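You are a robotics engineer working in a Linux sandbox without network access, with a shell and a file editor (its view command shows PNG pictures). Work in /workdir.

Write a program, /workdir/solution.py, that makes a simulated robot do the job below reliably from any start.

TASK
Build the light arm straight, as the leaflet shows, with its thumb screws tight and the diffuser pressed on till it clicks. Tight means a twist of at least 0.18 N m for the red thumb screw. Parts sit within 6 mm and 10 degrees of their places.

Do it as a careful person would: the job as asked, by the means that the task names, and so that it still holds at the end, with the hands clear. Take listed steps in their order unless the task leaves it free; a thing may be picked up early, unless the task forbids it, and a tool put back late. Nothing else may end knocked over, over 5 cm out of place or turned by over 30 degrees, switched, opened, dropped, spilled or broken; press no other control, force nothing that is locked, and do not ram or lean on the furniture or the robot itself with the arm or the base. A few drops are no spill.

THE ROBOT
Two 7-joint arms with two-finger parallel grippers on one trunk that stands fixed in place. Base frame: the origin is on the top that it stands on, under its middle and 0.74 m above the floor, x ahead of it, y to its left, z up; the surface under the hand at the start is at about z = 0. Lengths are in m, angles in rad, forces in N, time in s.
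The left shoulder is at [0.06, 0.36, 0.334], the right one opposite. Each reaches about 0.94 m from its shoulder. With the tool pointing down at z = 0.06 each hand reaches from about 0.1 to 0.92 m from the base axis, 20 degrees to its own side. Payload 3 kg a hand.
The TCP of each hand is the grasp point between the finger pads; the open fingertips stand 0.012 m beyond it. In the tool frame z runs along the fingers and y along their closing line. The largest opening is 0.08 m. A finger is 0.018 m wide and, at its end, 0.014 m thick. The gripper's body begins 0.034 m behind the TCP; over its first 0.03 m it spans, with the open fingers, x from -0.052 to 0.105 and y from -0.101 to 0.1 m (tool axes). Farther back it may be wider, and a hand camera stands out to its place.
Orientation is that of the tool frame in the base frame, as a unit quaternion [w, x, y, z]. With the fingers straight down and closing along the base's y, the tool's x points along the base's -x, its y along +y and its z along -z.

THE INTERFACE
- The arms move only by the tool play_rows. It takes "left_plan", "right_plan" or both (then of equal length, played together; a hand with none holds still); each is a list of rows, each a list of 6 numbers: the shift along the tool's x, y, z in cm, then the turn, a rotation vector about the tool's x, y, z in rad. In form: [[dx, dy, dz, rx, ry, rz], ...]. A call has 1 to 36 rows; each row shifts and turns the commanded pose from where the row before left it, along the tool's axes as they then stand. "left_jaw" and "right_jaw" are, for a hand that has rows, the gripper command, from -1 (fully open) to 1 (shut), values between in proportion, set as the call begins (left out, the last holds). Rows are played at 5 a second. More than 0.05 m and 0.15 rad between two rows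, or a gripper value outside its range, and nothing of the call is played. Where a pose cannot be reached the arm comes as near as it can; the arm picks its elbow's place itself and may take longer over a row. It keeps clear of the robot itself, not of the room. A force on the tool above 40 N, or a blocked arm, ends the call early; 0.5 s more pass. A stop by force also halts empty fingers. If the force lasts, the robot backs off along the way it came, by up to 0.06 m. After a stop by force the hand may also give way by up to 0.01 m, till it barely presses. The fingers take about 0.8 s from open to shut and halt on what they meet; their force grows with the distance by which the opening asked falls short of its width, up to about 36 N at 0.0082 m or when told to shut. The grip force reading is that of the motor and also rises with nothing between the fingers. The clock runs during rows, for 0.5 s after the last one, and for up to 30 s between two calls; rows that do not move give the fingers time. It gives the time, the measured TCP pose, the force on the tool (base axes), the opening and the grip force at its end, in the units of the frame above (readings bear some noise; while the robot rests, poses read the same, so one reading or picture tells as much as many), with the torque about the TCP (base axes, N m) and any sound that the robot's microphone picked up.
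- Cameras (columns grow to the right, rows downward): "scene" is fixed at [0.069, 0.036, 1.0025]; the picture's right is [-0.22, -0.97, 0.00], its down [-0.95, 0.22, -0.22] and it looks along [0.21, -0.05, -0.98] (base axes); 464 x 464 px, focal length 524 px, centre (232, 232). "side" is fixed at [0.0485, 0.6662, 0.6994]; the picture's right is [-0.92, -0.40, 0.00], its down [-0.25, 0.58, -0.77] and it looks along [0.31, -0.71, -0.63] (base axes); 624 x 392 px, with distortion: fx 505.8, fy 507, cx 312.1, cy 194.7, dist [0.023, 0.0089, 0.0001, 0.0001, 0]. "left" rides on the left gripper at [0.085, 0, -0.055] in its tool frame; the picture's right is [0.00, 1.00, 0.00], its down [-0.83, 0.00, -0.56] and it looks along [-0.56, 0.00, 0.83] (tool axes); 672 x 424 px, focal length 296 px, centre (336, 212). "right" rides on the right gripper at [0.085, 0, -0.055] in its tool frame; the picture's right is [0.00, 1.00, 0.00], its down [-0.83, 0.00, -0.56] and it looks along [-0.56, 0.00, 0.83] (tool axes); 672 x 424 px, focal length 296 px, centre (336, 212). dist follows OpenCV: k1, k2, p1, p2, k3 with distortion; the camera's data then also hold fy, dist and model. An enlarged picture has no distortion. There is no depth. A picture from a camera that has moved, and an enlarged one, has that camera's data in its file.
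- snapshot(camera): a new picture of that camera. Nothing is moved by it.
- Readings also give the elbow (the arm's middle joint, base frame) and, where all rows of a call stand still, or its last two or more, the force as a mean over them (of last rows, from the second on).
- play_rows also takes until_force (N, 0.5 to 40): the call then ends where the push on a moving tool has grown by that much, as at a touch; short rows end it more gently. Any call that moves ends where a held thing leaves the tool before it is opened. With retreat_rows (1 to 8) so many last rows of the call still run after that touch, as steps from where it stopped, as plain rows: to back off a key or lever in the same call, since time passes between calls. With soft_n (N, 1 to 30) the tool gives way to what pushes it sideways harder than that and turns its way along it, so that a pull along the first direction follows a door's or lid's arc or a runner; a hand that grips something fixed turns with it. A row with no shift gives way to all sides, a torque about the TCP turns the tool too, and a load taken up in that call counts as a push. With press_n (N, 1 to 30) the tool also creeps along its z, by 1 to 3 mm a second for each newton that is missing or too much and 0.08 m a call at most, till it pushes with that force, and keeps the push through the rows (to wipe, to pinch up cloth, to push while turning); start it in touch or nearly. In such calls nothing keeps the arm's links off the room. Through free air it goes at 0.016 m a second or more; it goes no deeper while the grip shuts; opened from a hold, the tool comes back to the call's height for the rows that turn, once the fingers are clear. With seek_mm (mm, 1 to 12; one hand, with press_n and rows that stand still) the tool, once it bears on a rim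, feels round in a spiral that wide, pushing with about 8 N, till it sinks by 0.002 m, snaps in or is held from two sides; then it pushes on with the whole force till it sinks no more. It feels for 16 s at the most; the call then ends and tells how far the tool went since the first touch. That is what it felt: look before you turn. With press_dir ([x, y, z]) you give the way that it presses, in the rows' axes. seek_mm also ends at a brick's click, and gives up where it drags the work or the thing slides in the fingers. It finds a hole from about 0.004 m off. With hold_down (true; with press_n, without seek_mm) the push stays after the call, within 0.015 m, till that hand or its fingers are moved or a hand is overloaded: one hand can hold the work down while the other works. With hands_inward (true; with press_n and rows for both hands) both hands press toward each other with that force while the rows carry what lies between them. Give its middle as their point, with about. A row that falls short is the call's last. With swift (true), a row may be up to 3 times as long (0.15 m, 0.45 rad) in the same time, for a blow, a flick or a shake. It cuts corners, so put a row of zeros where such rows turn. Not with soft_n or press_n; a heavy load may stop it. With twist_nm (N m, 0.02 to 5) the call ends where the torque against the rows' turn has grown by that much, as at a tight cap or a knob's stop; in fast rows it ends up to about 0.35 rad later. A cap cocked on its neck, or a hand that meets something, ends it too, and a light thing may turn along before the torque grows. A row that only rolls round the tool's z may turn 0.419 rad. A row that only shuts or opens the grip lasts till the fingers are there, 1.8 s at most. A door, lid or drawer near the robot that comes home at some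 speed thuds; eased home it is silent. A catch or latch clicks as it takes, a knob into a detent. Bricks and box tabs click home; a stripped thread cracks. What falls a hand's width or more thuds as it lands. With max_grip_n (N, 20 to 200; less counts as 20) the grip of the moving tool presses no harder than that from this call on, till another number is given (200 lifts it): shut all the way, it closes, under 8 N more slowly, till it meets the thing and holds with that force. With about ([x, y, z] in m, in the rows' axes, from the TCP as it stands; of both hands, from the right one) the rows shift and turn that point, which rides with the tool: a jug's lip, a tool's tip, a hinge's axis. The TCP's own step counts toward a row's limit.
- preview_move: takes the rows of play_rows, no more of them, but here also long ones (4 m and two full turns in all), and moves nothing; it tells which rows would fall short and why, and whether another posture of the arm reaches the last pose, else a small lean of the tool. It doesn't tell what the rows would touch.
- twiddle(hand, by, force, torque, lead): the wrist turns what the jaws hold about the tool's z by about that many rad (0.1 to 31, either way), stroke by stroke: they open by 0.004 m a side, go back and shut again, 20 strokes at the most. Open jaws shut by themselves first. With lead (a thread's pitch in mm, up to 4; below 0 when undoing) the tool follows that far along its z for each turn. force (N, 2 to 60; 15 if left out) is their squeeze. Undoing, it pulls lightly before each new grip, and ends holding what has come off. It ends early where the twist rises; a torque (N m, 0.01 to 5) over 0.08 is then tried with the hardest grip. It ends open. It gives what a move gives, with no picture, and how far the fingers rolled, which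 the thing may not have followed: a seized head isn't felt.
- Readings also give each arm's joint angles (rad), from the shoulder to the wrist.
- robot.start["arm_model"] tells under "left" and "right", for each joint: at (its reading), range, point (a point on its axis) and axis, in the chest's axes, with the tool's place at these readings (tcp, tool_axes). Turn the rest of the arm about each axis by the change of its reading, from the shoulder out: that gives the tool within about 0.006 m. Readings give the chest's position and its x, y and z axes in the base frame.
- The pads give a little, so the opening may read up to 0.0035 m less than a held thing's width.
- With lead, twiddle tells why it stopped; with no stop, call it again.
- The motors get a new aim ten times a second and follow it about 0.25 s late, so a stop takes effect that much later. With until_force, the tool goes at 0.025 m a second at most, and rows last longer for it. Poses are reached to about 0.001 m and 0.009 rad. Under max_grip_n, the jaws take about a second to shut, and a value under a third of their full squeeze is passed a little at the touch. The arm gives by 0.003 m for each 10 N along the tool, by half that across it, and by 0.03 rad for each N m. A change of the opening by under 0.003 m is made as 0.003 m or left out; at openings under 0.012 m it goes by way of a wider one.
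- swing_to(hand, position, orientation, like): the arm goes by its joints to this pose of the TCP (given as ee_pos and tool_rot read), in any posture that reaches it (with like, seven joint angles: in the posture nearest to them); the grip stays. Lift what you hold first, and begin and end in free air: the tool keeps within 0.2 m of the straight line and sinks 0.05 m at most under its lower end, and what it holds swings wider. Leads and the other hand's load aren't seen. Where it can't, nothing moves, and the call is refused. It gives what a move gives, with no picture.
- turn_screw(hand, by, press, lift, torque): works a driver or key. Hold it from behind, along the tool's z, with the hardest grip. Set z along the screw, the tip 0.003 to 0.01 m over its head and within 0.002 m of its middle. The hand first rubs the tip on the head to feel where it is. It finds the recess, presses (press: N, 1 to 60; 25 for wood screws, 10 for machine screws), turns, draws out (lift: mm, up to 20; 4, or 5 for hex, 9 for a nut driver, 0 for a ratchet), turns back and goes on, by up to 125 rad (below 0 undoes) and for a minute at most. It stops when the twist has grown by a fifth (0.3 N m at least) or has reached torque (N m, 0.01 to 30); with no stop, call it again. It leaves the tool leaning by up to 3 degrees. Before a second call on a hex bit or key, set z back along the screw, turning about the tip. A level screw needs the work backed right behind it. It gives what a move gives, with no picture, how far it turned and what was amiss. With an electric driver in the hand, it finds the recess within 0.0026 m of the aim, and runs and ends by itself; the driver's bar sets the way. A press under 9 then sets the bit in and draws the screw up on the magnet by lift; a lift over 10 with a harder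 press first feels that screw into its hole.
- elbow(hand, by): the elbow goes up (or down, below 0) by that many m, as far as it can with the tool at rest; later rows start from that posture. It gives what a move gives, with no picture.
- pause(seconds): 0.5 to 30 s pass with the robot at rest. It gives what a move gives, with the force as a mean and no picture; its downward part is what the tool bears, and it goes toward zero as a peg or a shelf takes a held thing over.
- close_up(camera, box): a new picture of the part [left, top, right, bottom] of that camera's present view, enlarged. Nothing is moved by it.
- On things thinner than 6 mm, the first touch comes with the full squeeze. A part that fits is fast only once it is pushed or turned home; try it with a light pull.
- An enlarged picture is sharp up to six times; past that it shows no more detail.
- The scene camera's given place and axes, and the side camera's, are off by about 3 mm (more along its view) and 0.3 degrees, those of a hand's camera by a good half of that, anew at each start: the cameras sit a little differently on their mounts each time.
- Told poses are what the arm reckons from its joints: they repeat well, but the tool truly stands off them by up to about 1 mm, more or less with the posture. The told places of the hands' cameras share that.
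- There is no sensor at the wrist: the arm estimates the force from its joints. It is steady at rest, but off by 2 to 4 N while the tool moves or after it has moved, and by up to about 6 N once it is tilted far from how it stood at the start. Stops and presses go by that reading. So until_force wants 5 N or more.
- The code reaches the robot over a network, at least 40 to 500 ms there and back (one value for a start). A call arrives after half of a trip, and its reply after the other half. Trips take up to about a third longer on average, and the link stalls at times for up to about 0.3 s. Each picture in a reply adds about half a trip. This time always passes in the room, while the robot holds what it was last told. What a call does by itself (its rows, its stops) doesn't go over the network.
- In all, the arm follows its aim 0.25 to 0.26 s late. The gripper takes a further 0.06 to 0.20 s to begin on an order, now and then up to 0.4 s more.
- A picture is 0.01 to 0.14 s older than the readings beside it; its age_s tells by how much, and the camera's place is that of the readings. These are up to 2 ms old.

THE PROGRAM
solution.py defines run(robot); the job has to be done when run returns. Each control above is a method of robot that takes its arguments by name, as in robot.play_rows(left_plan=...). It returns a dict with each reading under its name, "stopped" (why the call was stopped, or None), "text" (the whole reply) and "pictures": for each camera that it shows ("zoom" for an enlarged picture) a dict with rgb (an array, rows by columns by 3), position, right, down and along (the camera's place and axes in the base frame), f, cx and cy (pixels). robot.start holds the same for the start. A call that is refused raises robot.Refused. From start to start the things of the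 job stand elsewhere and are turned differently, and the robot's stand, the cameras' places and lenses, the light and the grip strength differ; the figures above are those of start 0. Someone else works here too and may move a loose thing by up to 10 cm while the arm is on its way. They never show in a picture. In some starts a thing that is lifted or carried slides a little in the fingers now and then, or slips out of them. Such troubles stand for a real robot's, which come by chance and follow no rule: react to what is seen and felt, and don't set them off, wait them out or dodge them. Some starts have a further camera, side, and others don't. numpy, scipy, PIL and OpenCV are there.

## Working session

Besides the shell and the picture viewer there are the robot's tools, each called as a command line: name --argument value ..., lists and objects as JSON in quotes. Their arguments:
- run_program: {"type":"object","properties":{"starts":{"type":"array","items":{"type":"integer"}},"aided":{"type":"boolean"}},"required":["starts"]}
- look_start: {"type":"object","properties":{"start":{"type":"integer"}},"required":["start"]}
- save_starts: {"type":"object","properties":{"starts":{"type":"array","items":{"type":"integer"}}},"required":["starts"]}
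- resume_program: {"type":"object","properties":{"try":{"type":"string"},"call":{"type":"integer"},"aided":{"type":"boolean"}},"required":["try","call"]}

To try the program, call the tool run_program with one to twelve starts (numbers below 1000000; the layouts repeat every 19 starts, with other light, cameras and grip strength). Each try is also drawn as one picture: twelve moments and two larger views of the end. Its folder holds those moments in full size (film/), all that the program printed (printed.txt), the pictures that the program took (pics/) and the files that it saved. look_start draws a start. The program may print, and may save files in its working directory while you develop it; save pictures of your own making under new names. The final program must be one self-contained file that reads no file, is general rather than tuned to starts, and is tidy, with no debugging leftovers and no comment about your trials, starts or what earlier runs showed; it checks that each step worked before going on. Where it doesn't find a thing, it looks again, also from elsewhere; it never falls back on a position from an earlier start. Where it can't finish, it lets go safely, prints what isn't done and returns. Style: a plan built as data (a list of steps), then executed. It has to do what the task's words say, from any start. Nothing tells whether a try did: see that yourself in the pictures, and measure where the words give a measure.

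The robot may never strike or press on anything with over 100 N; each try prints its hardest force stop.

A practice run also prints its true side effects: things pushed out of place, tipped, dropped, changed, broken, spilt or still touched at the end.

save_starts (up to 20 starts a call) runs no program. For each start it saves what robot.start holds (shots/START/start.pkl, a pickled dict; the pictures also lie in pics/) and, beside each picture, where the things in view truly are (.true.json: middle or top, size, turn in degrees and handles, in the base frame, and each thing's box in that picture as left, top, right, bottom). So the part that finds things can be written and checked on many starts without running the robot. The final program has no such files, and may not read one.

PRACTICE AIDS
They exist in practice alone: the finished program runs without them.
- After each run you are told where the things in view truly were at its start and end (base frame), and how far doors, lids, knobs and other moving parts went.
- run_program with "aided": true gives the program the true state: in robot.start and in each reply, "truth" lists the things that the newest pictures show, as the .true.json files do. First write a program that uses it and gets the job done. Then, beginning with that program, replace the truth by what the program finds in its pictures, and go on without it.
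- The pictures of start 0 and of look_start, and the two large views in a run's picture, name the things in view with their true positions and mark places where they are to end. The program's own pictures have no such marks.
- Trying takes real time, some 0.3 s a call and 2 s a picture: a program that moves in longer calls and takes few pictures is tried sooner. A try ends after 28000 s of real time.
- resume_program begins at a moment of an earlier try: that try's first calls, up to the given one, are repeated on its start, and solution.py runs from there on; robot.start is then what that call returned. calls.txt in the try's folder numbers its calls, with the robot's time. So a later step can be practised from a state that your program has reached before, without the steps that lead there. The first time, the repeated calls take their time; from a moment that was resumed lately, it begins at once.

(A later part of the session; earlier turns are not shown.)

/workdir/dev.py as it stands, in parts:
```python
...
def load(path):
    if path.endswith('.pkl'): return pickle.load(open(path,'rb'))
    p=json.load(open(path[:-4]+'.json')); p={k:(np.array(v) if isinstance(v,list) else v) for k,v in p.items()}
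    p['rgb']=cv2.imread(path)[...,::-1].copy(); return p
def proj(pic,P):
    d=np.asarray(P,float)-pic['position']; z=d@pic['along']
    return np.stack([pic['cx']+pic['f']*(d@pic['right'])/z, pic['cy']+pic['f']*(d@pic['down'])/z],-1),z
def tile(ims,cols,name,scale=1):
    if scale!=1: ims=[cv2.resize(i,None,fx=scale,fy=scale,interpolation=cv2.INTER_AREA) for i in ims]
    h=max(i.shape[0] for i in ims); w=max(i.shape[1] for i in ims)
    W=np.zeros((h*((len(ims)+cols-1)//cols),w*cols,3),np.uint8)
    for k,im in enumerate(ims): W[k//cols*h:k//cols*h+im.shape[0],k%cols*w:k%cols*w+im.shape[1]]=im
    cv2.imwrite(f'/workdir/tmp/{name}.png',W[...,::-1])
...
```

```bash
cd /workdir; cat src/shapes.py; cat dev.py; cat mont.py
```

```text
# ---------------------------------------------------------------- shapes (given in mm)
MM = 0.001


class Solid:
    """A convex piece of something."""

    def __init__(self, corners):
        self.corners = np.asarray(corners, float)

    @cached_property
    def hull(self):
        return ConvexHull(self.corners)

    @cached_property
    def planes(self):
        return np.unique(self.hull.equations.round(6), axis=0)

    def distance(self, P):
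        return (P @ self.planes[:, :3].T + self.planes[:, 3]).max(-1)

    def hides(self, eye, P):
        """Whether the piece lies between the eye and each of the points."""
        height = self.planes[:, :3] @ eye + self.planes[:, 3]
        slope = (P - eye) @ self.planes[:, :3].T
        t = -height / np.where(np.abs(slope) < 1e-12, 1e-12, slope)
        enter = np.where(slope < 0, t, 0).max(1)
        return enter < np.minimum(np.where(slope >= 0, t, 1).min(1), 0.998)


def skin(solids, step):
    """Points about a step apart all over the surface of these pieces."""
    points = []
    for solid in solids:
        for triangle in solid.corners[solid.hull.simplices]:
            n = int(np.linalg.norm(triangle - triangle[[1, 2, 0]], axis=1).max() / step * 2) + 1
            a, b = np.triu_indices(n + 1)
            points.append(np.column_stack([a, b - a, n - b]) / n @ triangle)
    points = np.vstack(points)
    points = points[np.argsort(-np.linalg.norm(points - points.mean(0), axis=1))]
    return points[np.unique(np.round(points / step), axis=0, return_index=True)[1]]


def lathe(profile, x=0.0, y=0.0, sides=32):
    """A round piece from (radius, height) pairs."""
    a = np.arange(sides) * 2 * np.pi / sides
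    return Solid([[(x + r * np.cos(t)) * MM, (y + r * np.sin(t)) * MM, z * MM] for r, z in profile for t in a])


def disc(r, z0, z1, bevel, x=0.0, y=0.0, sides=32):
    return lathe([(r - bevel, z0), (r, z0 + bevel), (r, z1 - bevel), (r - bevel, z1)], x, y, sides)


def block(xs, ys, zs, radius=0.0):
    """A box with rounded edges."""
    ways = unit([[0, 0, 1], [0, 1, 0], [1, 0, 0], [0, 1, 1], [1, 0, 1], [1, 1, 0], [1, 1, 1]])
    corners = [np.array([sorted(xs)[i], sorted(ys)[j], sorted(zs)[k]])
               + (2 * np.array([i, j, k]) - 1) * radius * (way - 1)
               for i in (0, 1) for j in (0, 1) for k in (0, 1) for way in ways]
    return Solid(np.unique(corners, axis=0) * MM)


def prongs(x, toward, levels):
    """Round hinge prongs at x, whose necks run 9.5 mm toward the part's body."""
    return [piece for z0, z1 in levels for piece in (
        disc(8, z0, z1, 0.8, x), block((x + 3 * toward, x + 9.5 * toward), (-6.6, 6.6), (z0, z1), 0.4))]


PLUG_LEVELS = ((7.3, 10.3), (13.9, 17.4))
FORK_LEVELS = ((0, 7.0), (10.6, 13.6))


class Kind:
    """A sort of thing: its pieces by colour, and where its hinge holes are."""

    def __init__(self, name, layers, plug=None, fork=None):
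        self.name, self.layers, self.plug, self.fork = name, layers, plug, fork
        self.solids = [piece for pieces in layers.values() for piece in pieces]
        corners = np.vstack([piece.corners for piece in self.solids])
        self.middle = (corners.min(0) + corners.max(0)) / 2
        self.radius = np.linalg.norm(corners - self.middle, axis=1).max()

    @cached_property
    def points(self):
        return skin(self.solids, 2.5 * MM)


def arm_kind(name, colour, half):
    pieces = [block((9 - half, half - 9), (-8, 8), (0, 17.4), 1.0)]
    pieces += prongs(-half, 1, PLUG_LEVELS) + prongs(half, -1, FORK_LEVELS)
    return Kind(name, {colour: pieces}, -half * MM, half * MM)


# Arms: origin under the middle, x toward the fork with the nut. Lamp: under its middle, x away from its prongs.
# Grip: under its hinge hole, x along the finished light arm. Screw: on top of its knob, z up when it stands.
BLUE = arm_kind("long blue arm", "blue", 40)
GOLD = arm_kind("short gold arm", "gold", 26)
LAMP = Kind("video lamp", {
    "dark": [lathe([(21.8, 0), (23, 1.2), (23, 14)]), lathe([(20, 14), (20, 18.8), (18.8, 20)]),
             block((-28, -20), (-8, 8), (0, 14), 0.5), block((-31, -25.5), (-8, 8), (0, 17.4), 1.0)]
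    + prongs(-40, 1, PLUG_LEVELS),
    "white": [lathe([(17.5, 19.9), (17.5, 20.1)])]}, plug=-40 * MM)
SCREW = Kind("red thumb screw", {
    "red": [disc(11.3, -12, 0, 0.7), lathe([(4.3, -12), (5, -28)], sides=24)]
    + [disc(3.5, -12, 0, 0.7, 9 * np.cos(a), 9 * np.sin(a), 16) for a in np.arange(8) * np.pi / 4],
    None: [lathe([(2.5, -28), (2.5, -43), (1.3, -45)], sides=12)]})
DIFFUSER = Kind("white diffuser", {
    "white": [lathe([(24, 0), (24, 10), (22.5, 11.8), (18, 13.8), (10, 15.4), (0.1, 16)])]})
CRADLE = [piece for s in (1, -1) for piece in (
    block((-27, -8), (16.5 * s, 22.5 * s), (0, 6), 0.6), block((-8.5, -2.5), (7 * s, 22.5 * s), (0, 6), 0.6),
    block((-114, -95), (16.5 * s, 22.5 * s), (0, 6), 0.6), block((-119.5, -113.5), (7 * s, 22.5 * s), (0, 6), 0.6))]
GRIP = Kind("hand grip", {"dark": [block((-113, -9), (-16, 16), (0, 22), 4.0)] + prongs(0, -1, FORK_LEVELS) + CRADLE},
            fork=0.0)
HOLDER = Kind("screw holder", {"white": [block((81.5, 205.5), (50, 86), (0, 22))]})
BOARD = Kind("board", {"grey": [block((-206.5, 333.5), (-140, 100), (-8, 0))]})
BOARD_TOP = 8 * MM
# The leaflet: origin at the middle of its lower edge, x away from the robot.
LEAFLET = Kind("leaflet", {"grey": [Solid([[x * MM, y * MM, z * MM] for y in (-210, 210)
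                                           for x, z in ((0, 2), (3, 0), (139, 265), (142, 263))])]})
KNOB, SCREW_LENGTH, JOINT_HEIGHT = 12 * MM, 45 * MM, 17.4 * MM

HAND_BODY = [Solid([[x * MM, y * s * MM, z * MM] for s in (1, -1) for x, y, z in (
                (-15, 100, -34), (15, 100, -34), (-20, 103, -42), (20, 103, -42), (-22, 102, -108), (22, 102, -108))]),
             block((-52, -20), (-20, 20), (-86, -45)), lathe([(46, -94), (46, -160)], sides=12),
             Solid(block((-14, 14), (-15, 15), (-28, 1)).corners @ rot([0, -0.597, 0]).T + [0.085, 0, -0.055]),
             block((20, 85), (-7, 7), (-104, -66))]


def finger(s):
    """Pad and shank of one finger, with the pad's face at y = 0."""
    pad = [(x * t, y, z) for t in (1, -1) for y in (0, 14.2) for x, z in ((8.8, -6.6), (8.8, 8.5), (6, 12))]
    shank = [(x * t, y, z) for t in (1, -1) for x, y, z in (
        (8.8, 7, -6), (8.8, 16, -6), (10.5, 26, -22), (10.5, 26, -34), (10.5, 10, -34), (10.5, 10, -22))]
    return [Solid(np.array(corners) * [MM, s * MM, MM]) for corners in (pad, shank)]


FINGERS = {s: finger(s) for s in (1, -1)}
FINGER_POINTS = {s: skin(FINGERS[s], 3 * MM) for s in (1, -1)}
BODY_POINTS = skin(HAND_BODY, 8 * MM)


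def hand_solids(T, opening):
    """The hand as (piece, pose) pairs, fingers first."""
    return ([(piece, T @ pose([0, s * opening / 2, 0])) for s in (1, -1) for piece in FINGERS[s]]
            + [(piece, T) for piece in HAND_BODY])


def hand_points(T, opening):
    return apply(T, np.vstack([FINGER_POINTS[s] + [0, s * opening / 2, 0] for s in (1, -1)] + [BODY_POINTS]))


def hand_distance(T, opening, P):
    """How near the hand at T comes to these points (0.03 m at most)."""
    P = apply(inv(T), P)
    P = P[(np.abs(P - [0.025, 0, -0.07]) < [0.11, 0.135, 0.115]).all(1)]
    if not len(P):
        return 0.03
    return min(0.03, *(piece.distance(P - at[:3, 3]).min() for piece, at in hand_solids(np.eye(4), opening)))


# Balls that cover the arm: link (8 is the tool), radius, first and last centre, number.
BALL_ROWS = (
    (0, 78, (-75, 0, 50), (0, 0, 60), 2), (0, 62, (0, 0, 130), (0, 0, 130), 1),
    (1, 60, (0, 0, -150), (0, -45, -70), 2), (1, 58, (0, -72, 0), (0, 0, 0), 2),
    (2, 58, (0, 0, 72), (0, 0, 72), 1), (2, 60, (0, -70, 45), (0, -190, 0), 3),
    (3, 60, (0, 0, -80), (82, 55, 0), 3), (4, 58, (0, 0, 55), (-82, 85, 0), 3),
    (5, 60, (0, 0, -225), (0, 35, -180), 2), (5, 42, (0, 70, -135), (0, 85, -50), 3),
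    (5, 52, (0, 76, 0), (0, 76, 0), 1), (6, 54, (0, 0, 5), (44, 0, 0), 2),
    (6, 50, (88, 36, 0), (88, -25, 0), 2), (7, 50, (0, 0, 80), (0, 0, 80), 1),
    (7, 30, (42, 42, 83), (58, 58, 85), 2),
    (8, 30, (0, -80, -58), (0, 80, -58), 5), (8, 30, (0, -80, -88), (0, 80, -88), 5),
    (8, 28, (-35, 0, -65), (-35, 0, -65), 1), (8, 24, (92, 0, -66), (55, 0, -85), 2),
    (8, 22, (0, -45, -22), (0, 45, -22), 4), (8, 16, (0, -42, 0), (0, 42, 0), 5))
BALL_LINK = np.array([row[0] for row in BALL_ROWS for _ in range(row[4])])
BALL_RADIUS = np.array([row[1] for row in BALL_ROWS for _ in range(row[4])]) * MM
BALL_CENTRE = np.vstack([np.linspace(*row[2:]) for row in BALL_ROWS]) * MM


def balls(frames):
    own = frames[:, BALL_LINK]
    return np.einsum("nbij,bj->nbi", own[..., :3, :3], BALL_CENTRE) + own[..., :3, 3]


def box_distance(P, low, high):
    out = np.maximum(np.asarray(low) - P, P - high)
    return np.linalg.norm(np.maximum(out, 0), axis=-1) + np.minimum(out.max(-1), 0)
import pickle,json,glob,os,sys,time
for f in ('head','kin','shapes','vision'):
    if os.path.exists(f'/workdir/src/{f}.py'): exec(compile(open(f'/workdir/src/{f}.py').read(),f'/workdir/src/{f}.py','exec'))
np.set_printoptions(precision=4,suppress=True,linewidth=170)
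def load(path):
    if path.endswith('.pkl'): return pickle.load(open(path,'rb'))
    p=json.load(open(path[:-4]+'.json')); p={k:(np.array(v) if isinstance(v,list) else v) for k,v in p.items()}
    p['rgb']=cv2.imread(path)[...,::-1].copy(); return p
def proj(pic,P):
    d=np.asarray(P,float)-pic['position']; z=d@pic['along']
    return np.stack([pic['cx']+pic['f']*(d@pic['right'])/z, pic['cy']+pic['f']*(d@pic['down'])/z],-1),z
def tile(ims,cols,name,scale=1):
    if scale!=1: ims=[cv2.resize(i,None,fx=scale,fy=scale,interpolation=cv2.INTER_AREA) for i in ims]
    h=max(i.shape[0] for i in ims); w=max(i.shape[1] for i in ims)
    W=np.zeros((h*((len(ims)+cols-1)//cols),w*cols,3),np.uint8)
    for k,im in enumerate(ims): W[k//cols*h:k//cols*h+im.shape[0],k%cols*w:k%cols*w+im.shape[1]]=im
    cv2.imwrite(f'/workdir/tmp/{name}.png',W[...,::-1])
def wire(im,pic,solids,col=(0,255,0)):
    for s,T in solids:
        uv,z=proj(pic,apply(T,s.corners))
        if z.min()<0.005: continue
        cv2.polylines(im,[np.round((cv2.convexHull(uv.astype(np.float32))-0.5)*16).astype(np.int32)],True,col,1,cv2.LINE_AA,4)
    return im
import sys,cv2,numpy as np,glob,os
def mont(files,cols,out='/workdir/tmp/a.png',scale=1.0,flip=False):
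    ims=[]
    for f in files:
        im=cv2.imread(f)
        if flip: im=im[::-1,::-1].copy()
        if scale!=1: im=cv2.resize(im,None,fx=scale,fy=scale,interpolation=cv2.INTER_AREA)
        cv2.putText(im,os.path.basename(f)[:-4],(3,14),0,0.5,(0,255,255),1); ims.append(im)
    h=max(i.shape[0] for i in ims); w=max(i.shape[1] for i in ims)
    W=np.zeros((h*((len(ims)+cols-1)//cols),w*cols,3),np.uint8)
    for k,im in enumerate(ims): W[k//cols*h:k//cols*h+im.shape[0],k%cols*w:k%cols*w+im.shape[1]]=im
    cv2.imwrite(out,W)
if __name__=='__main__':
    a=sys.argv
    mont(a[5:],int(a[2]),'/workdir/tmp/'+a[1]+'.png',float(a[3]),a[4]=='1')
```

```bash
cd /workdir; cat src/base.py src/sw.py src/e7.py; cat shots/0/pics/000_scene.true.json | head -150
```

```text
import numpy as np, cv2, pickle
from scipy.spatial.transform import Rotation as Rot
np.set_printoptions(precision=4, suppress=True, linewidth=160)
DOWN = np.diag([-1.0, 1.0, -1.0])
def Rz(a): return Rot.from_rotvec([0,0,a]).as_matrix()
def Rv(v): return Rot.from_rotvec(v).as_matrix()
def logR(R): return Rot.from_matrix(R).as_rotvec()
def q2m(q): return Rot.from_quat([q[1],q[2],q[3],q[0]]).as_matrix()
def m2q(R):
    q=Rot.from_matrix(R).as_quat(); return [float(x) for x in (q[3],q[0],q[1],q[2])]
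class B:
    def __init__(s, robot):
        s.r=robot; s.last=robot.start; s.cmd={h:s.pose(h) for h in ('left','right')}
    def pose(s,h): return np.array(s.last[h+'_ee_pos']), q2m(s.last[h+'_tool_rot'])
    def sync(s,h): s.cmd[h]=s.pose(h)
    def rows(s,h,p,R,step=0.04,ang=0.14):
        p0,R0=s.cmd[h]
        rv=logR(R0.T@R)
        n=int(max(1,np.ceil(np.linalg.norm(p-p0)/step-1e-6),np.ceil(np.linalg.norm(rv)/ang)))
        out=[]; Rc=R0
        for i in range(n):
            out.append(list(Rc.T@(p-p0)/n*100)+list(rv/n)); Rc=Rc@Rv(rv/n)
        return [[float(x) for x in r] for r in out]
    def go(s,h,p,R,jaw=None,step=0.04,ang=0.14,**k):
        p=np.array(p,float)
        rows=s.rows(h,p,R,step,ang)
        for i in range(0,len(rows),36):
            kw={h+'_plan':rows[i:i+36]}
            if jaw is not None: kw[h+'_jaw']=jaw
            s.last=s.r.play_rows(**kw,**k)
            if s.last['stopped'] or 'out of reach' in s.last['text']:
                brief(s.last,h,'STOP going to %s'%p); s.sync(h); return s.last
        s.cmd[h]=(p,R)
        return s.last
    def fine(s,h,p,R,n=3,**k):
        s.go(h,p,R,**k)
        for i in range(n):
            pm,Rm=s.pose(h); e=p-pm; er=logR(R@Rm.T)
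            print('   fine',e*1000,er*1000)
            if np.linalg.norm(e)<0.0003 and np.linalg.norm(er)<0.003: break
            c,Rc=s.cmd[h]; s.go(h,c+0.8*e,Rv(0.8*er)@Rc)
        return s.last
    def rel(s,h,d,**k):
        c,R=s.cmd[h]; return s.go(h,c+np.array(d),R,**k)
    def save(s,name,pic):
        cv2.imwrite(name+'.png',pic['rgb'][...,::-1])
        pickle.dump(pic,open(name+'.pkl','wb'))
    def snap(s,name,c): s.save(name,s.r.snapshot(camera=c)['pictures'][c])
def project(pic,P):
    d=np.asarray(P,float)-pic['position']
    z=d@pic['along']
    return np.stack([pic['cx']+pic['f']*(d@pic['right'])/z, pic['cy']+pic['f']*(d@pic['down'])/z],-1)
CAM_P=np.array([0.085,0,-0.055]); CAM_A=np.array([-0.5622,0,0.827]); CAM_D=np.array([-0.827,0,-0.5622])
def look_pose(target,az,elev,dist):
    pitch=elev-np.arctan2(0.827,0.5622)
    R=Rz(az)@Rv([0,pitch,0])@DOWN
    cam=np.array(target)-dist*(R@CAM_A)
    return cam-R@CAM_P,R
def zoom_at(b,h,P,size,name,f=296.4):
    p,R=b.pose(h)
    pic=dict(position=p+R@CAM_P,right=R[:,1],down=R@CAM_D,along=R@CAM_A,f=f,cx=336,cy=212)
    u,v=project(pic,P); d=(np.array(P)-pic['position'])@pic['along']
    w=size/d*f/2; hh=w*424/672
    z=b.r.close_up(camera=h,box=[max(0,int(u-w)),max(0,int(v-hh)),min(672,int(u+w)),min(424,int(v+hh))])
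    b.save(name,z['pictures']['zoom']); return z
def brief(r,h,tag=''):
    print(tag,'t',r['time_s'],'p',r[h+'_ee_pos'],'F',r[h+'_contact_force'],'M',r[h+'_moment'],'w',r[h+'_gripper_width'],'gf',r[h+'_gripper_force'])
    known=('hardest press','stops so far','time_s','left_','right_','chest','left joints','right joints')
    for l in r['text'].split('\n'):
        if not l.startswith(known): print('    >>',l[:230])
def truth(r,name): return [t for t in r['truth'] if name in t['name']]
def tshow(r,*names):
    for n in names:
        for t in truth(r,n): print('   T',t['name'],t['centre'],t['yaw'],t['tilt'])
def jawv(w): return float(np.clip(1-w/0.04,-1,1))
def grip(b,h,w,n=4,**k):
    b.last=b.r.play_rows(**{h+'_plan':[[0]*6]*n,h+'_jaw':jawv(w)},**k); return b.last
def yawR(a): return Rz(np.radians(a))@DOWN
def park(b,h):
    p,R=b.cmd[h]; b.go(h,[p[0],p[1],max(p[2],0.2)],R); b.go(h,[0.42,0.42 if h=='left' else -0.42,0.5],DOWN)
def best(h,T,near=None):
    Q=postures(h,T)
    if not len(Q): return None
    m=np.minimum(Q-JOINT_LOW,JOINT_HIGH-Q)
    c=(0.05/m).sum(1)+Q[:,2]**2+0.3*Q[:,4]**2+0.2*Q[:,0]**2
    return Q[np.argmin(c)]
def swing(b,h,T,q=None):
    q=best(h,T) if q is None else q
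    t0=b.last['time_s']
    try: b.last=b.r.swing_to(hand=h,position=[float(x) for x in T[:3,3]],orientation=m2q(T[:3,:3]),like=[float(x) for x in q])
    except b.r.Refused as e: print('REFUSED',h,T[:3,3],e); return False
    b.cmd[h]=(T[:3,3].copy(),T[:3,:3].copy())
    print('swing',h,'dt %.1f'%(b.last['time_s']-t0),'q',q,'dq',np.array(b.last[h+'_joint angles'])-q,'err',(b.pose(h)[0]-T[:3,3])*1000, logR(b.pose(h)[1]@T[:3,:3].T)*1000)
    brief(b.last,h) if b.last['stopped'] else None
    return True
def run(robot):
    b=B(robot); S=robot.start
    swing(b,'left',tool_down([0.42,0.40,0.33],0)); swing(b,'right',tool_down([0.42,-0.38,0.33],0))
    b.snap('fing_l','left'); b.snap('fing_r','right')
    h='right'
    s=[t for t in truth(S,'screw') if t['tilt']==0 and 'thumb' in t['name']][0]; c=np.array(s['centre'])
    p,R=look_pose(c+[0,0,0.022],0,np.radians(90),0.16); swing(b,h,pose(p,R)); zoom_at(b,h,c+[0,0,0.022],0.056,'knob_top')
    swing(b,h,tool_down([0.36,-0.15,0.2],0))
    p,R=look_pose([0.36,-0.05,0.27],-np.pi/2,0,0.25); swing(b,'left',pose(p,R))
    for name,t,z,off,size in [('screw',s,0.0575,0.02,0.085),('blue',truth(S,'blue')[0],0.033,0.017,0.11),('lamp',truth(S,'lamp')[0],0.03,0.012,0.09),('diff',truth(S,'diffuser')[0],0.028,0.012,0.085)]:
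        c=np.array(t['centre']); y=np.radians(t['yaw']) if name in('blue','lamp') else 0
        if name=='blue': y+=np.pi
        if name=='lamp': c=c+0.0125*np.array([np.cos(y),np.sin(y),0]); z=0.024; off=0.006
        if name in('diff','screw'): swing(b,'left',tool_down([0.42,0.40,0.33],0))
        swing(b,h,tool_down([c[0],c[1],0.13],y)); grip(b,h,0.065 if name in('lamp','diff') else 0.04)
        b.rel(h,[0,0,z-0.13],step=0.02); brief(grip(b,h,0,max_grip_n=20),h,name); b.rel(h,[0,0,0.13-z],step=0.02)
        b.snap(name+'_inhand',h)
        hd=np.pi/2 if name in('diff','screw') else 0
        swing(b,h,tool_down([0.36,-0.05,0.27+off],hd))
        swing(b,'left',pose(p,R))
        zoom_at(b,'left',[0.36+(-0.0125 if name=='lamp' else 0),-0.05,0.27],size,name+'_prof')
        if name=='diff':
            swing(b,h,frame([0.36,-0.05,0.27],[0,0.77,-0.64],[0,-1,-1])); zoom_at(b,'left',[0.36,-0.04,0.26],size,name+'_under')
        if name in('diff','screw'): swing(b,'left',tool_down([0.42,0.40,0.33],0))
        swing(b,h,tool_down([c[0],c[1],0.13],y)); b.rel(h,[0,0,z-0.13+0.02],step=0.02); b.rel(h,[0,0,-0.022],step=0.003,until_force=6); grip(b,h,0.065 if name in('lamp','diff') else 0.04); b.rel(h,[0,0,0.11],step=0.02)
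        if name=='screw':
            swing(b,h,tool_down([0.36,-0.15,0.2],0)); swing(b,'left',pose(p,R))
{"time_s": 0.0, "things": [{"name": "long blue arm", "centre": [0.274, 0.22, 0.017], "size": [0.096, 0.016, 0.018], "yaw": -30.0, "tilt": 0, "foot_top_z": [0.008, 0.026], "box": [102, 238, 126, 286]}, {"name": "short gold arm", "centre": [0.283, -0.009, 0.017], "size": [0.068, 0.016, 0.018], "yaw": 68.0, "tilt": 0, "foot_top_z": [0.008, 0.026], "box": [213, 225, 248, 237]}, {"name": "video lamp", "centre": [0.238, 0.126, 0.018], "size": [0.071, 0.046, 0.02], "yaw": 36.0, "tilt": 0, "foot_top_z": [0.008, 0.028], "box": [149, 252, 181, 283]}, {"name": "red thumb screw", "centre": [0.42, 0.087, 0.021], "size": [0.025, 0.025, 0.045], "yaw": 48.0, "tilt": 90, "foot_top_z": [0.005, 0.037], "box": [161, 162, 178, 185]}, {"name": "red thumb screw", "centre": [0.509, -0.037, 0.013], "size": [0.025, 0.025, 0.045], "yaw": -15.0, "tilt": 90, "foot_top_z": [-0.005, 0.031], "box": [208, 117, 230, 129]}, {"name": "red thumb screw", "centre": [0.263, -0.123, 0.021], "size": [0.025, 0.025, 0.045], "yaw": -157.0, "tilt": 90, "foot_top_z": [0.003, 0.039], "box": [281, 216, 303, 235]}, {"name": "white diffuser", "centre": [0.301, -0.199, 0.016], "size": [0.048, 0.048, 0.016], "yaw": -71.0, "tilt": 0, "foot_top_z": [0.008, 0.024], "box": [310, 189, 335, 214]}, {"name": "light arm leaflet", "centre": [0.628, 0.018, 0.133], "size": [0.42, 0.193, 0.265], "yaw": -90.0, "tilt": 0, "foot_top_z": [0.0, 0.265], "box": [34, 0, 290, 141]}, {"name": "screw holder", "centre": [0.433, -0.05, 0.019], "size": [0.124, 0.036, 0.022], "yaw": -90.0, "tilt": 0, "foot_top_z": [0.008, 0.03], "box": [201, 138, 266, 171]}, {"name": "hand grip", "centre": [0.365, 0.146, 0.019], "size": [0.121, 0.032, 0.022], "yaw":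 -90.0, "tilt": 0, "foot_top_z": [0.008, 0.03], "box": [111, 195, 175, 223]}]}
```

```bash
cd /workdir; ls start0/pics runs/004_start0 runs/010_start15 runs/007_start15 | head -120; python3 mont.py a 2 1 0 start0/pics/000_scene.png start0/pics/000_side.png start0/pics/000_left.png start0/pics/000_right.png
```

```text
runs/004_start0:
blue_side.pkl
blue_side.png
blue_top.pkl
blue_top.png
calls.txt
diff_side.pkl
diff_side.png
film
film.png
gold_side.pkl
gold_side.png
gold_top.pkl
gold_top.png
grip_side.pkl
grip_side.png
grip_top.pkl
grip_top.png
holder.pkl
holder.png
lamp_side.pkl
lamp_side.png
lamp_top.pkl
lamp_top.png
pics
printed.txt
screw_side.pkl
screw_side.png
screw_top.pkl
screw_top.png
solution.py

runs/007_start15:
calls.txt
film
film.png
j_side.pkl
j_side.png
j_side2.pkl
j_side2.png
j_top.pkl
j_top.png
parked.pkl
parked.png
pics
printed.txt
s0.pkl
s0.png
s1.pkl
s1.png
s2.pkl
s2.png
s3.pkl
s3.png
s4.pkl
s4.png
solution.py

runs/010_start15:
blue_inhand.pkl
blue_inhand.png
blue_prof.pkl
blue_prof.png
calls.txt
diff_inhand.pkl
diff_inhand.png
diff_prof.pkl
diff_prof.png
diff_under.pkl
diff_under.png
film
film.png
fing_l.pkl
fing_l.png
fing_r.pkl
fing_r.png
knob_top.pkl
knob_top.png
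lamp_inhand.pkl
lamp_inhand.png
lamp_prof.pkl
lamp_prof.png
pics
printed.txt
screw_inhand.pkl
screw_inhand.png
screw_prof.pkl
screw_prof.png
solution.py

start0/pics:
000_left.json
000_left.png
000_right.json
000_right.png
000_scene.json
000_scene.png
000_side.json
000_side.png
```

View /workdir/tmp/a.png

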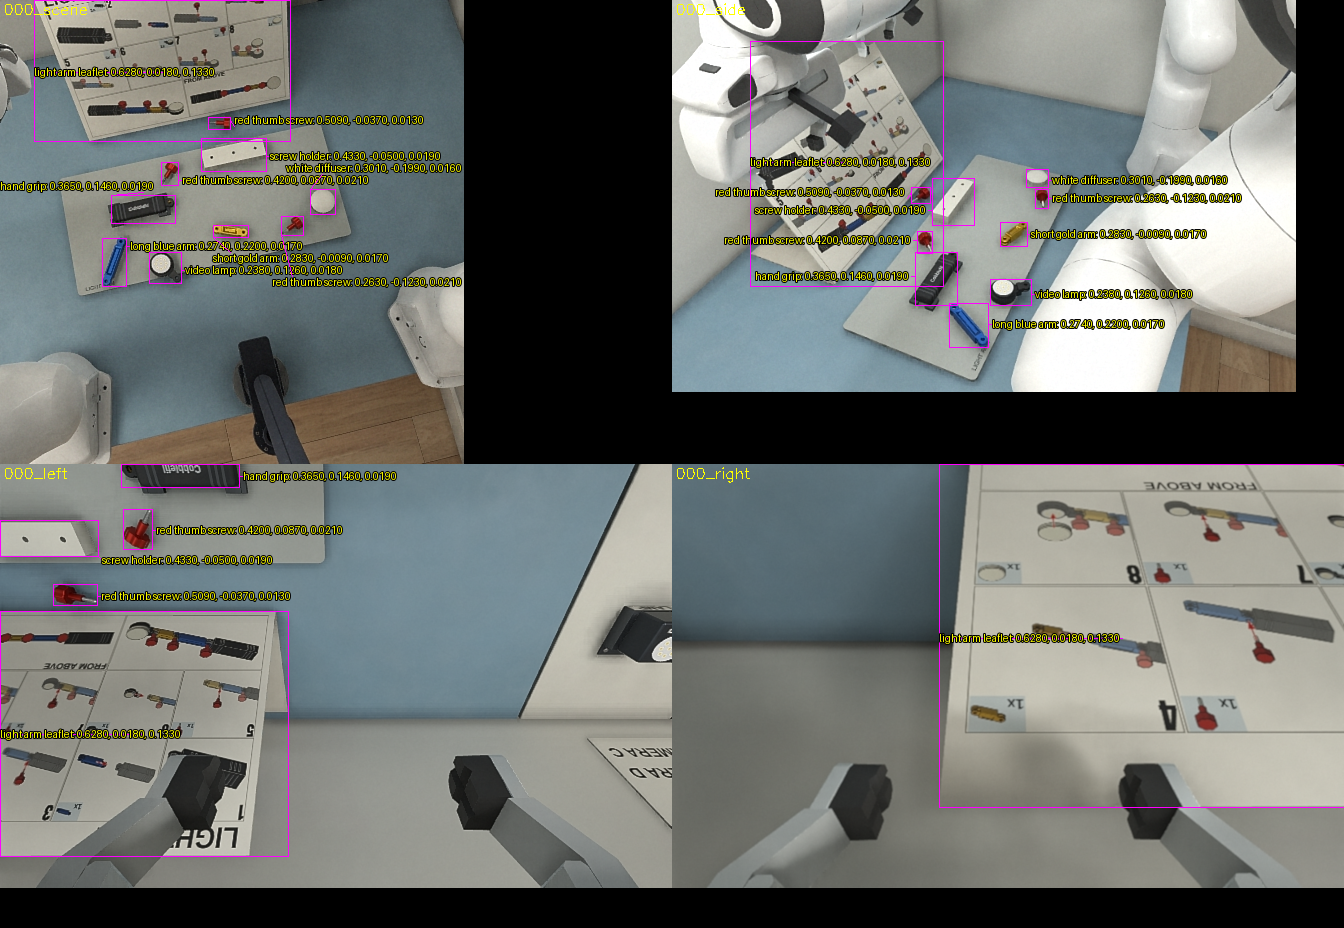

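```bash
cd /workdir; cat > t1.py <<'EOF'
exec(open('dev.py').read())
def ortho(pic,x0=0.05,x1=0.70,y0=-0.45,y1=0.45,res=0.002,z=0.01):
    X,Y=np.meshgrid(np.arange(x1,x0,-res),np.arange(y1,y0,-res),indexing='ij')
    uv,_=proj(pic,np.stack([X,Y,np.full_like(X,z)],-1))
    return cv2.remap(pic['rgb'],(uv[...,0]-0.5).astype(np.float32),(uv[...,1]-0.5).astype(np.float32),cv2.INTER_CUBIC)
ims=[]
for s in range(19):
    S=load(f'shots/{s}/start.pkl'); im=ortho(S['pictures']['scene']); cv2.putText(im,str(s),(3,16),0,0.6,(255,255,0),2); ims.append(im)
tile(ims,4,'a')
EOF
python3 t1.py; python3 mont.py b 3 0.75 0 runs/004_start0/{blue_top,blue_side,gold_top,gold_side,grip_top,grip_side,lamp_top,lamp_side,screw_top,screw_side,diff_side,holder}.png
```

```text
(no output)
```

View /workdir/tmp/a.png

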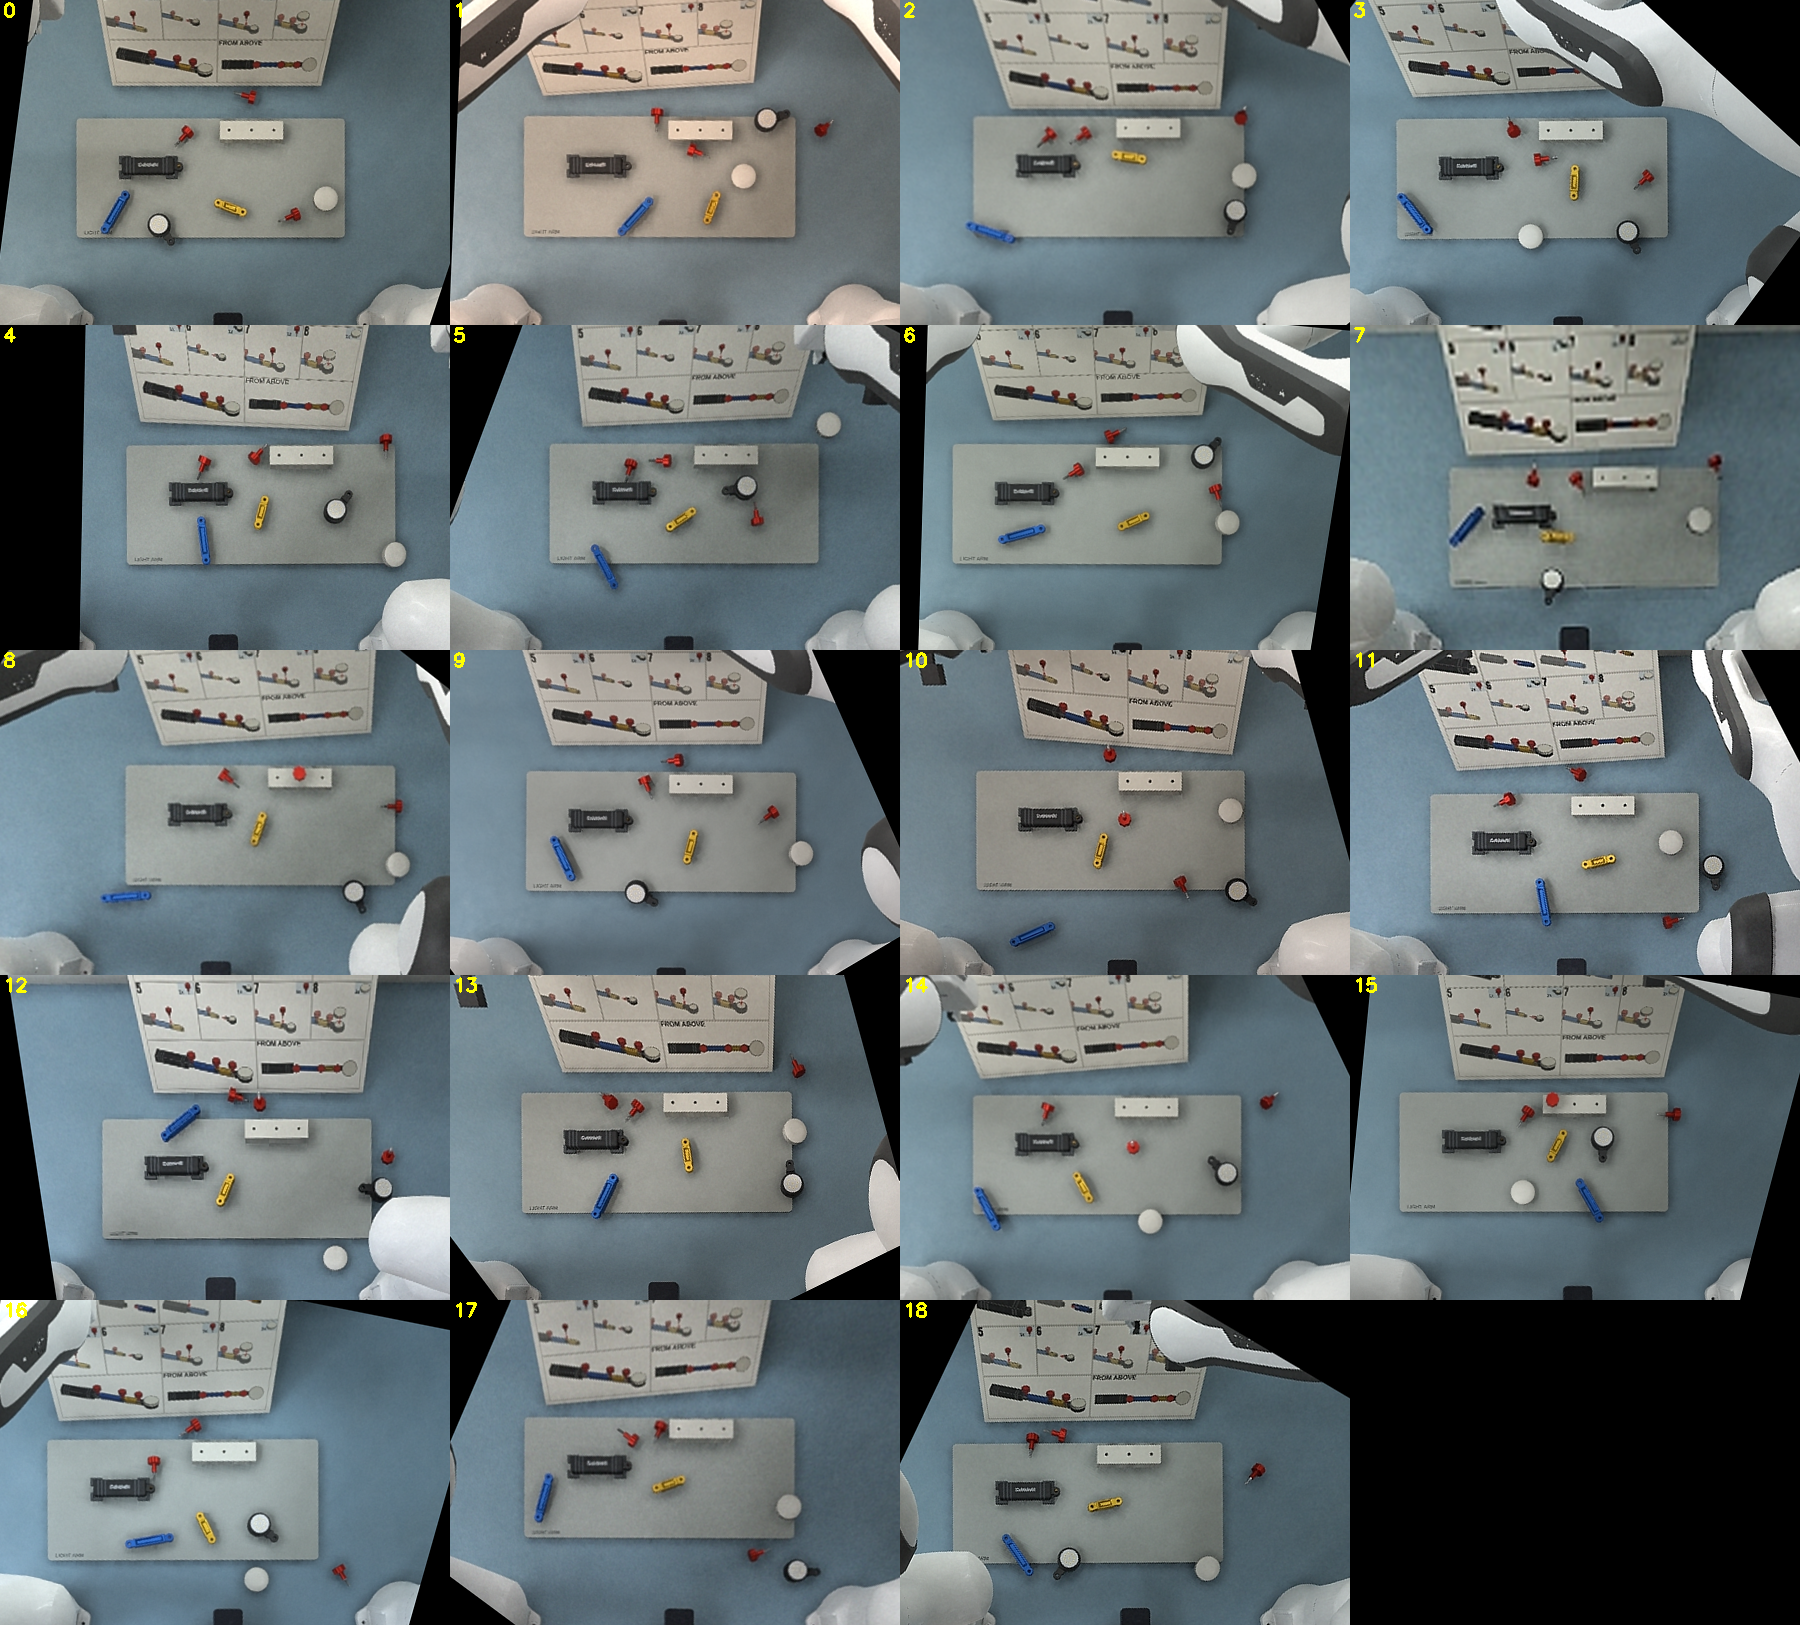

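View /workdir/tmp/b.png

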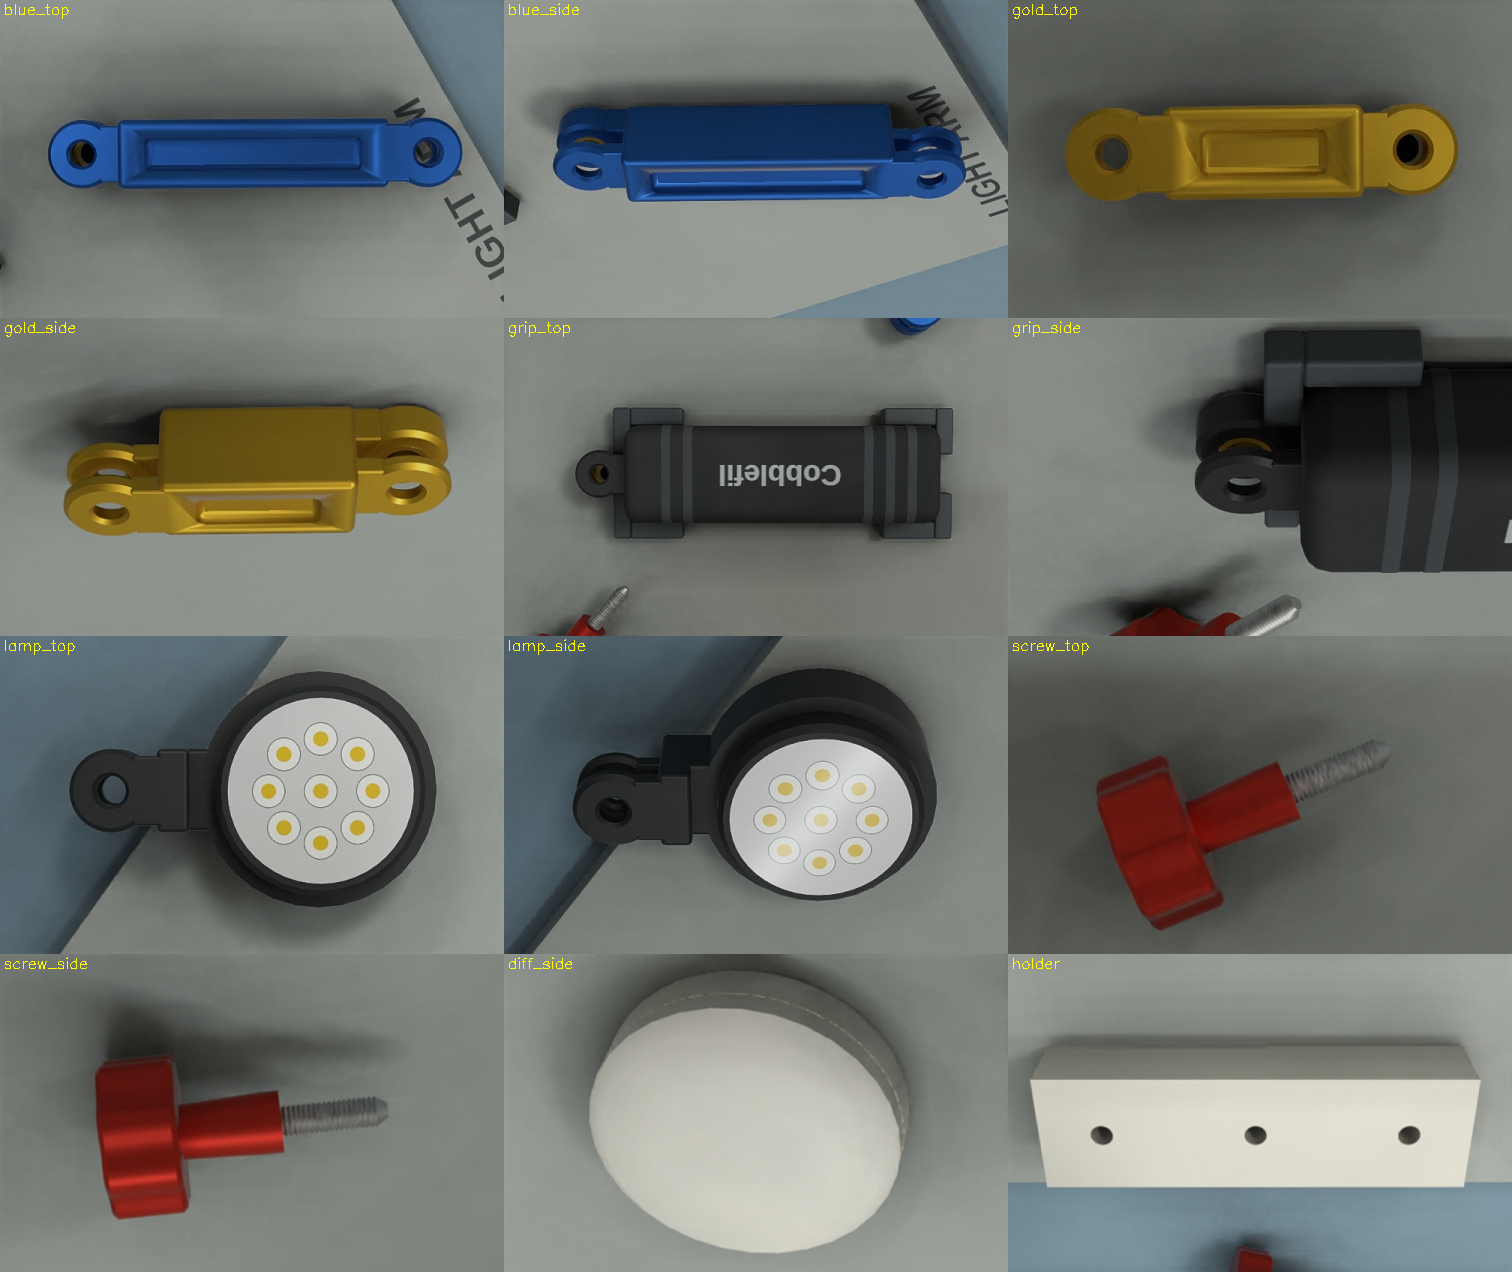

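```bash
cd /workdir; python3 mont.py b 3 0.75 0 runs/010_start15/{blue_inhand,blue_prof,lamp_inhand,lamp_prof,screw_inhand,screw_prof,diff_inhand,diff_prof,diff_under,fing_l,fing_r,knob_top}.png runs/007_start15/{j_side,j_side2,j_top}.png; head -c 1500 runs/010_start15/calls.txt
```

```text
1 1.7 s swing_to
2 4.0 s swing_to
3 4.3 s snapshot
4 4.9 s snapshot
5 8.3 s swing_to
6 8.6 s close_up
7 11.7 s swing_to
8 15.3 s swing_to
9 19.0 s swing_to
10 21.1 s swing_to
11 23.1 s play_rows
12 24.8 s play_rows
13 27.0 s play_rows
14 28.7 s play_rows
15 29.0 s snapshot
16 32.5 s swing_to
17 36.1 s swing_to
18 36.5 s close_up
19 40.3 s swing_to
20 43.6 s swing_to
21 45.2 s play_rows
22 47.7 s play_rows
23 49.8 s play_rows
24 51.8 s play_rows
25 53.8 s swing_to
26 57.5 s swing_to
27 59.2 s swing_to
28 60.8 s play_rows
29 62.7 s play_rows
30 65.4 s play_rows
31 67.2 s play_rows
32 67.6 s snapshot
33 69.5 s swing_to
34 70.5 s swing_to
35 70.9 s close_up
36 72.8 s swing_to
37 74.5 s play_rows
38 77.2 s play_rows
39 79.2 s play_rows
40 81.3 s play_rows
41 82.8 s swing_to
42 84.9 s play_rows
43 86.9 s play_rows
44 89.4 s play_rows
45 91.5 s play_rows
46 91.8 s snapshot
47 93.6 s swing_to
48 94.7 s swing_to
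49 95.0 s close_up
50 96.8 s swing_to
51 98.7 s play_rows
52 101.4 s play_rows
53 103.3 s play_rows
54 105.5 s play_rows
55 109.1 s swing_to
56 110.9 s swing_to
57 112.6 s play_rows
58 114.6 s play_rows
59 118.1 s play_rows
60 120.2 s play_rows
61 120.6 s snapshot
62 124.6 s swing_to
63 128.2 s swing_to
64 128.5 s close_up
65 131.6 s swing_to
66 131.9 s close_up
67 135.8 s swing_to
68 141.2 s swing_to
69 143.1 s play_rows
70 145.5 s play_rows
71 147.8 s play_rows
72 149.9 s play_rows
```

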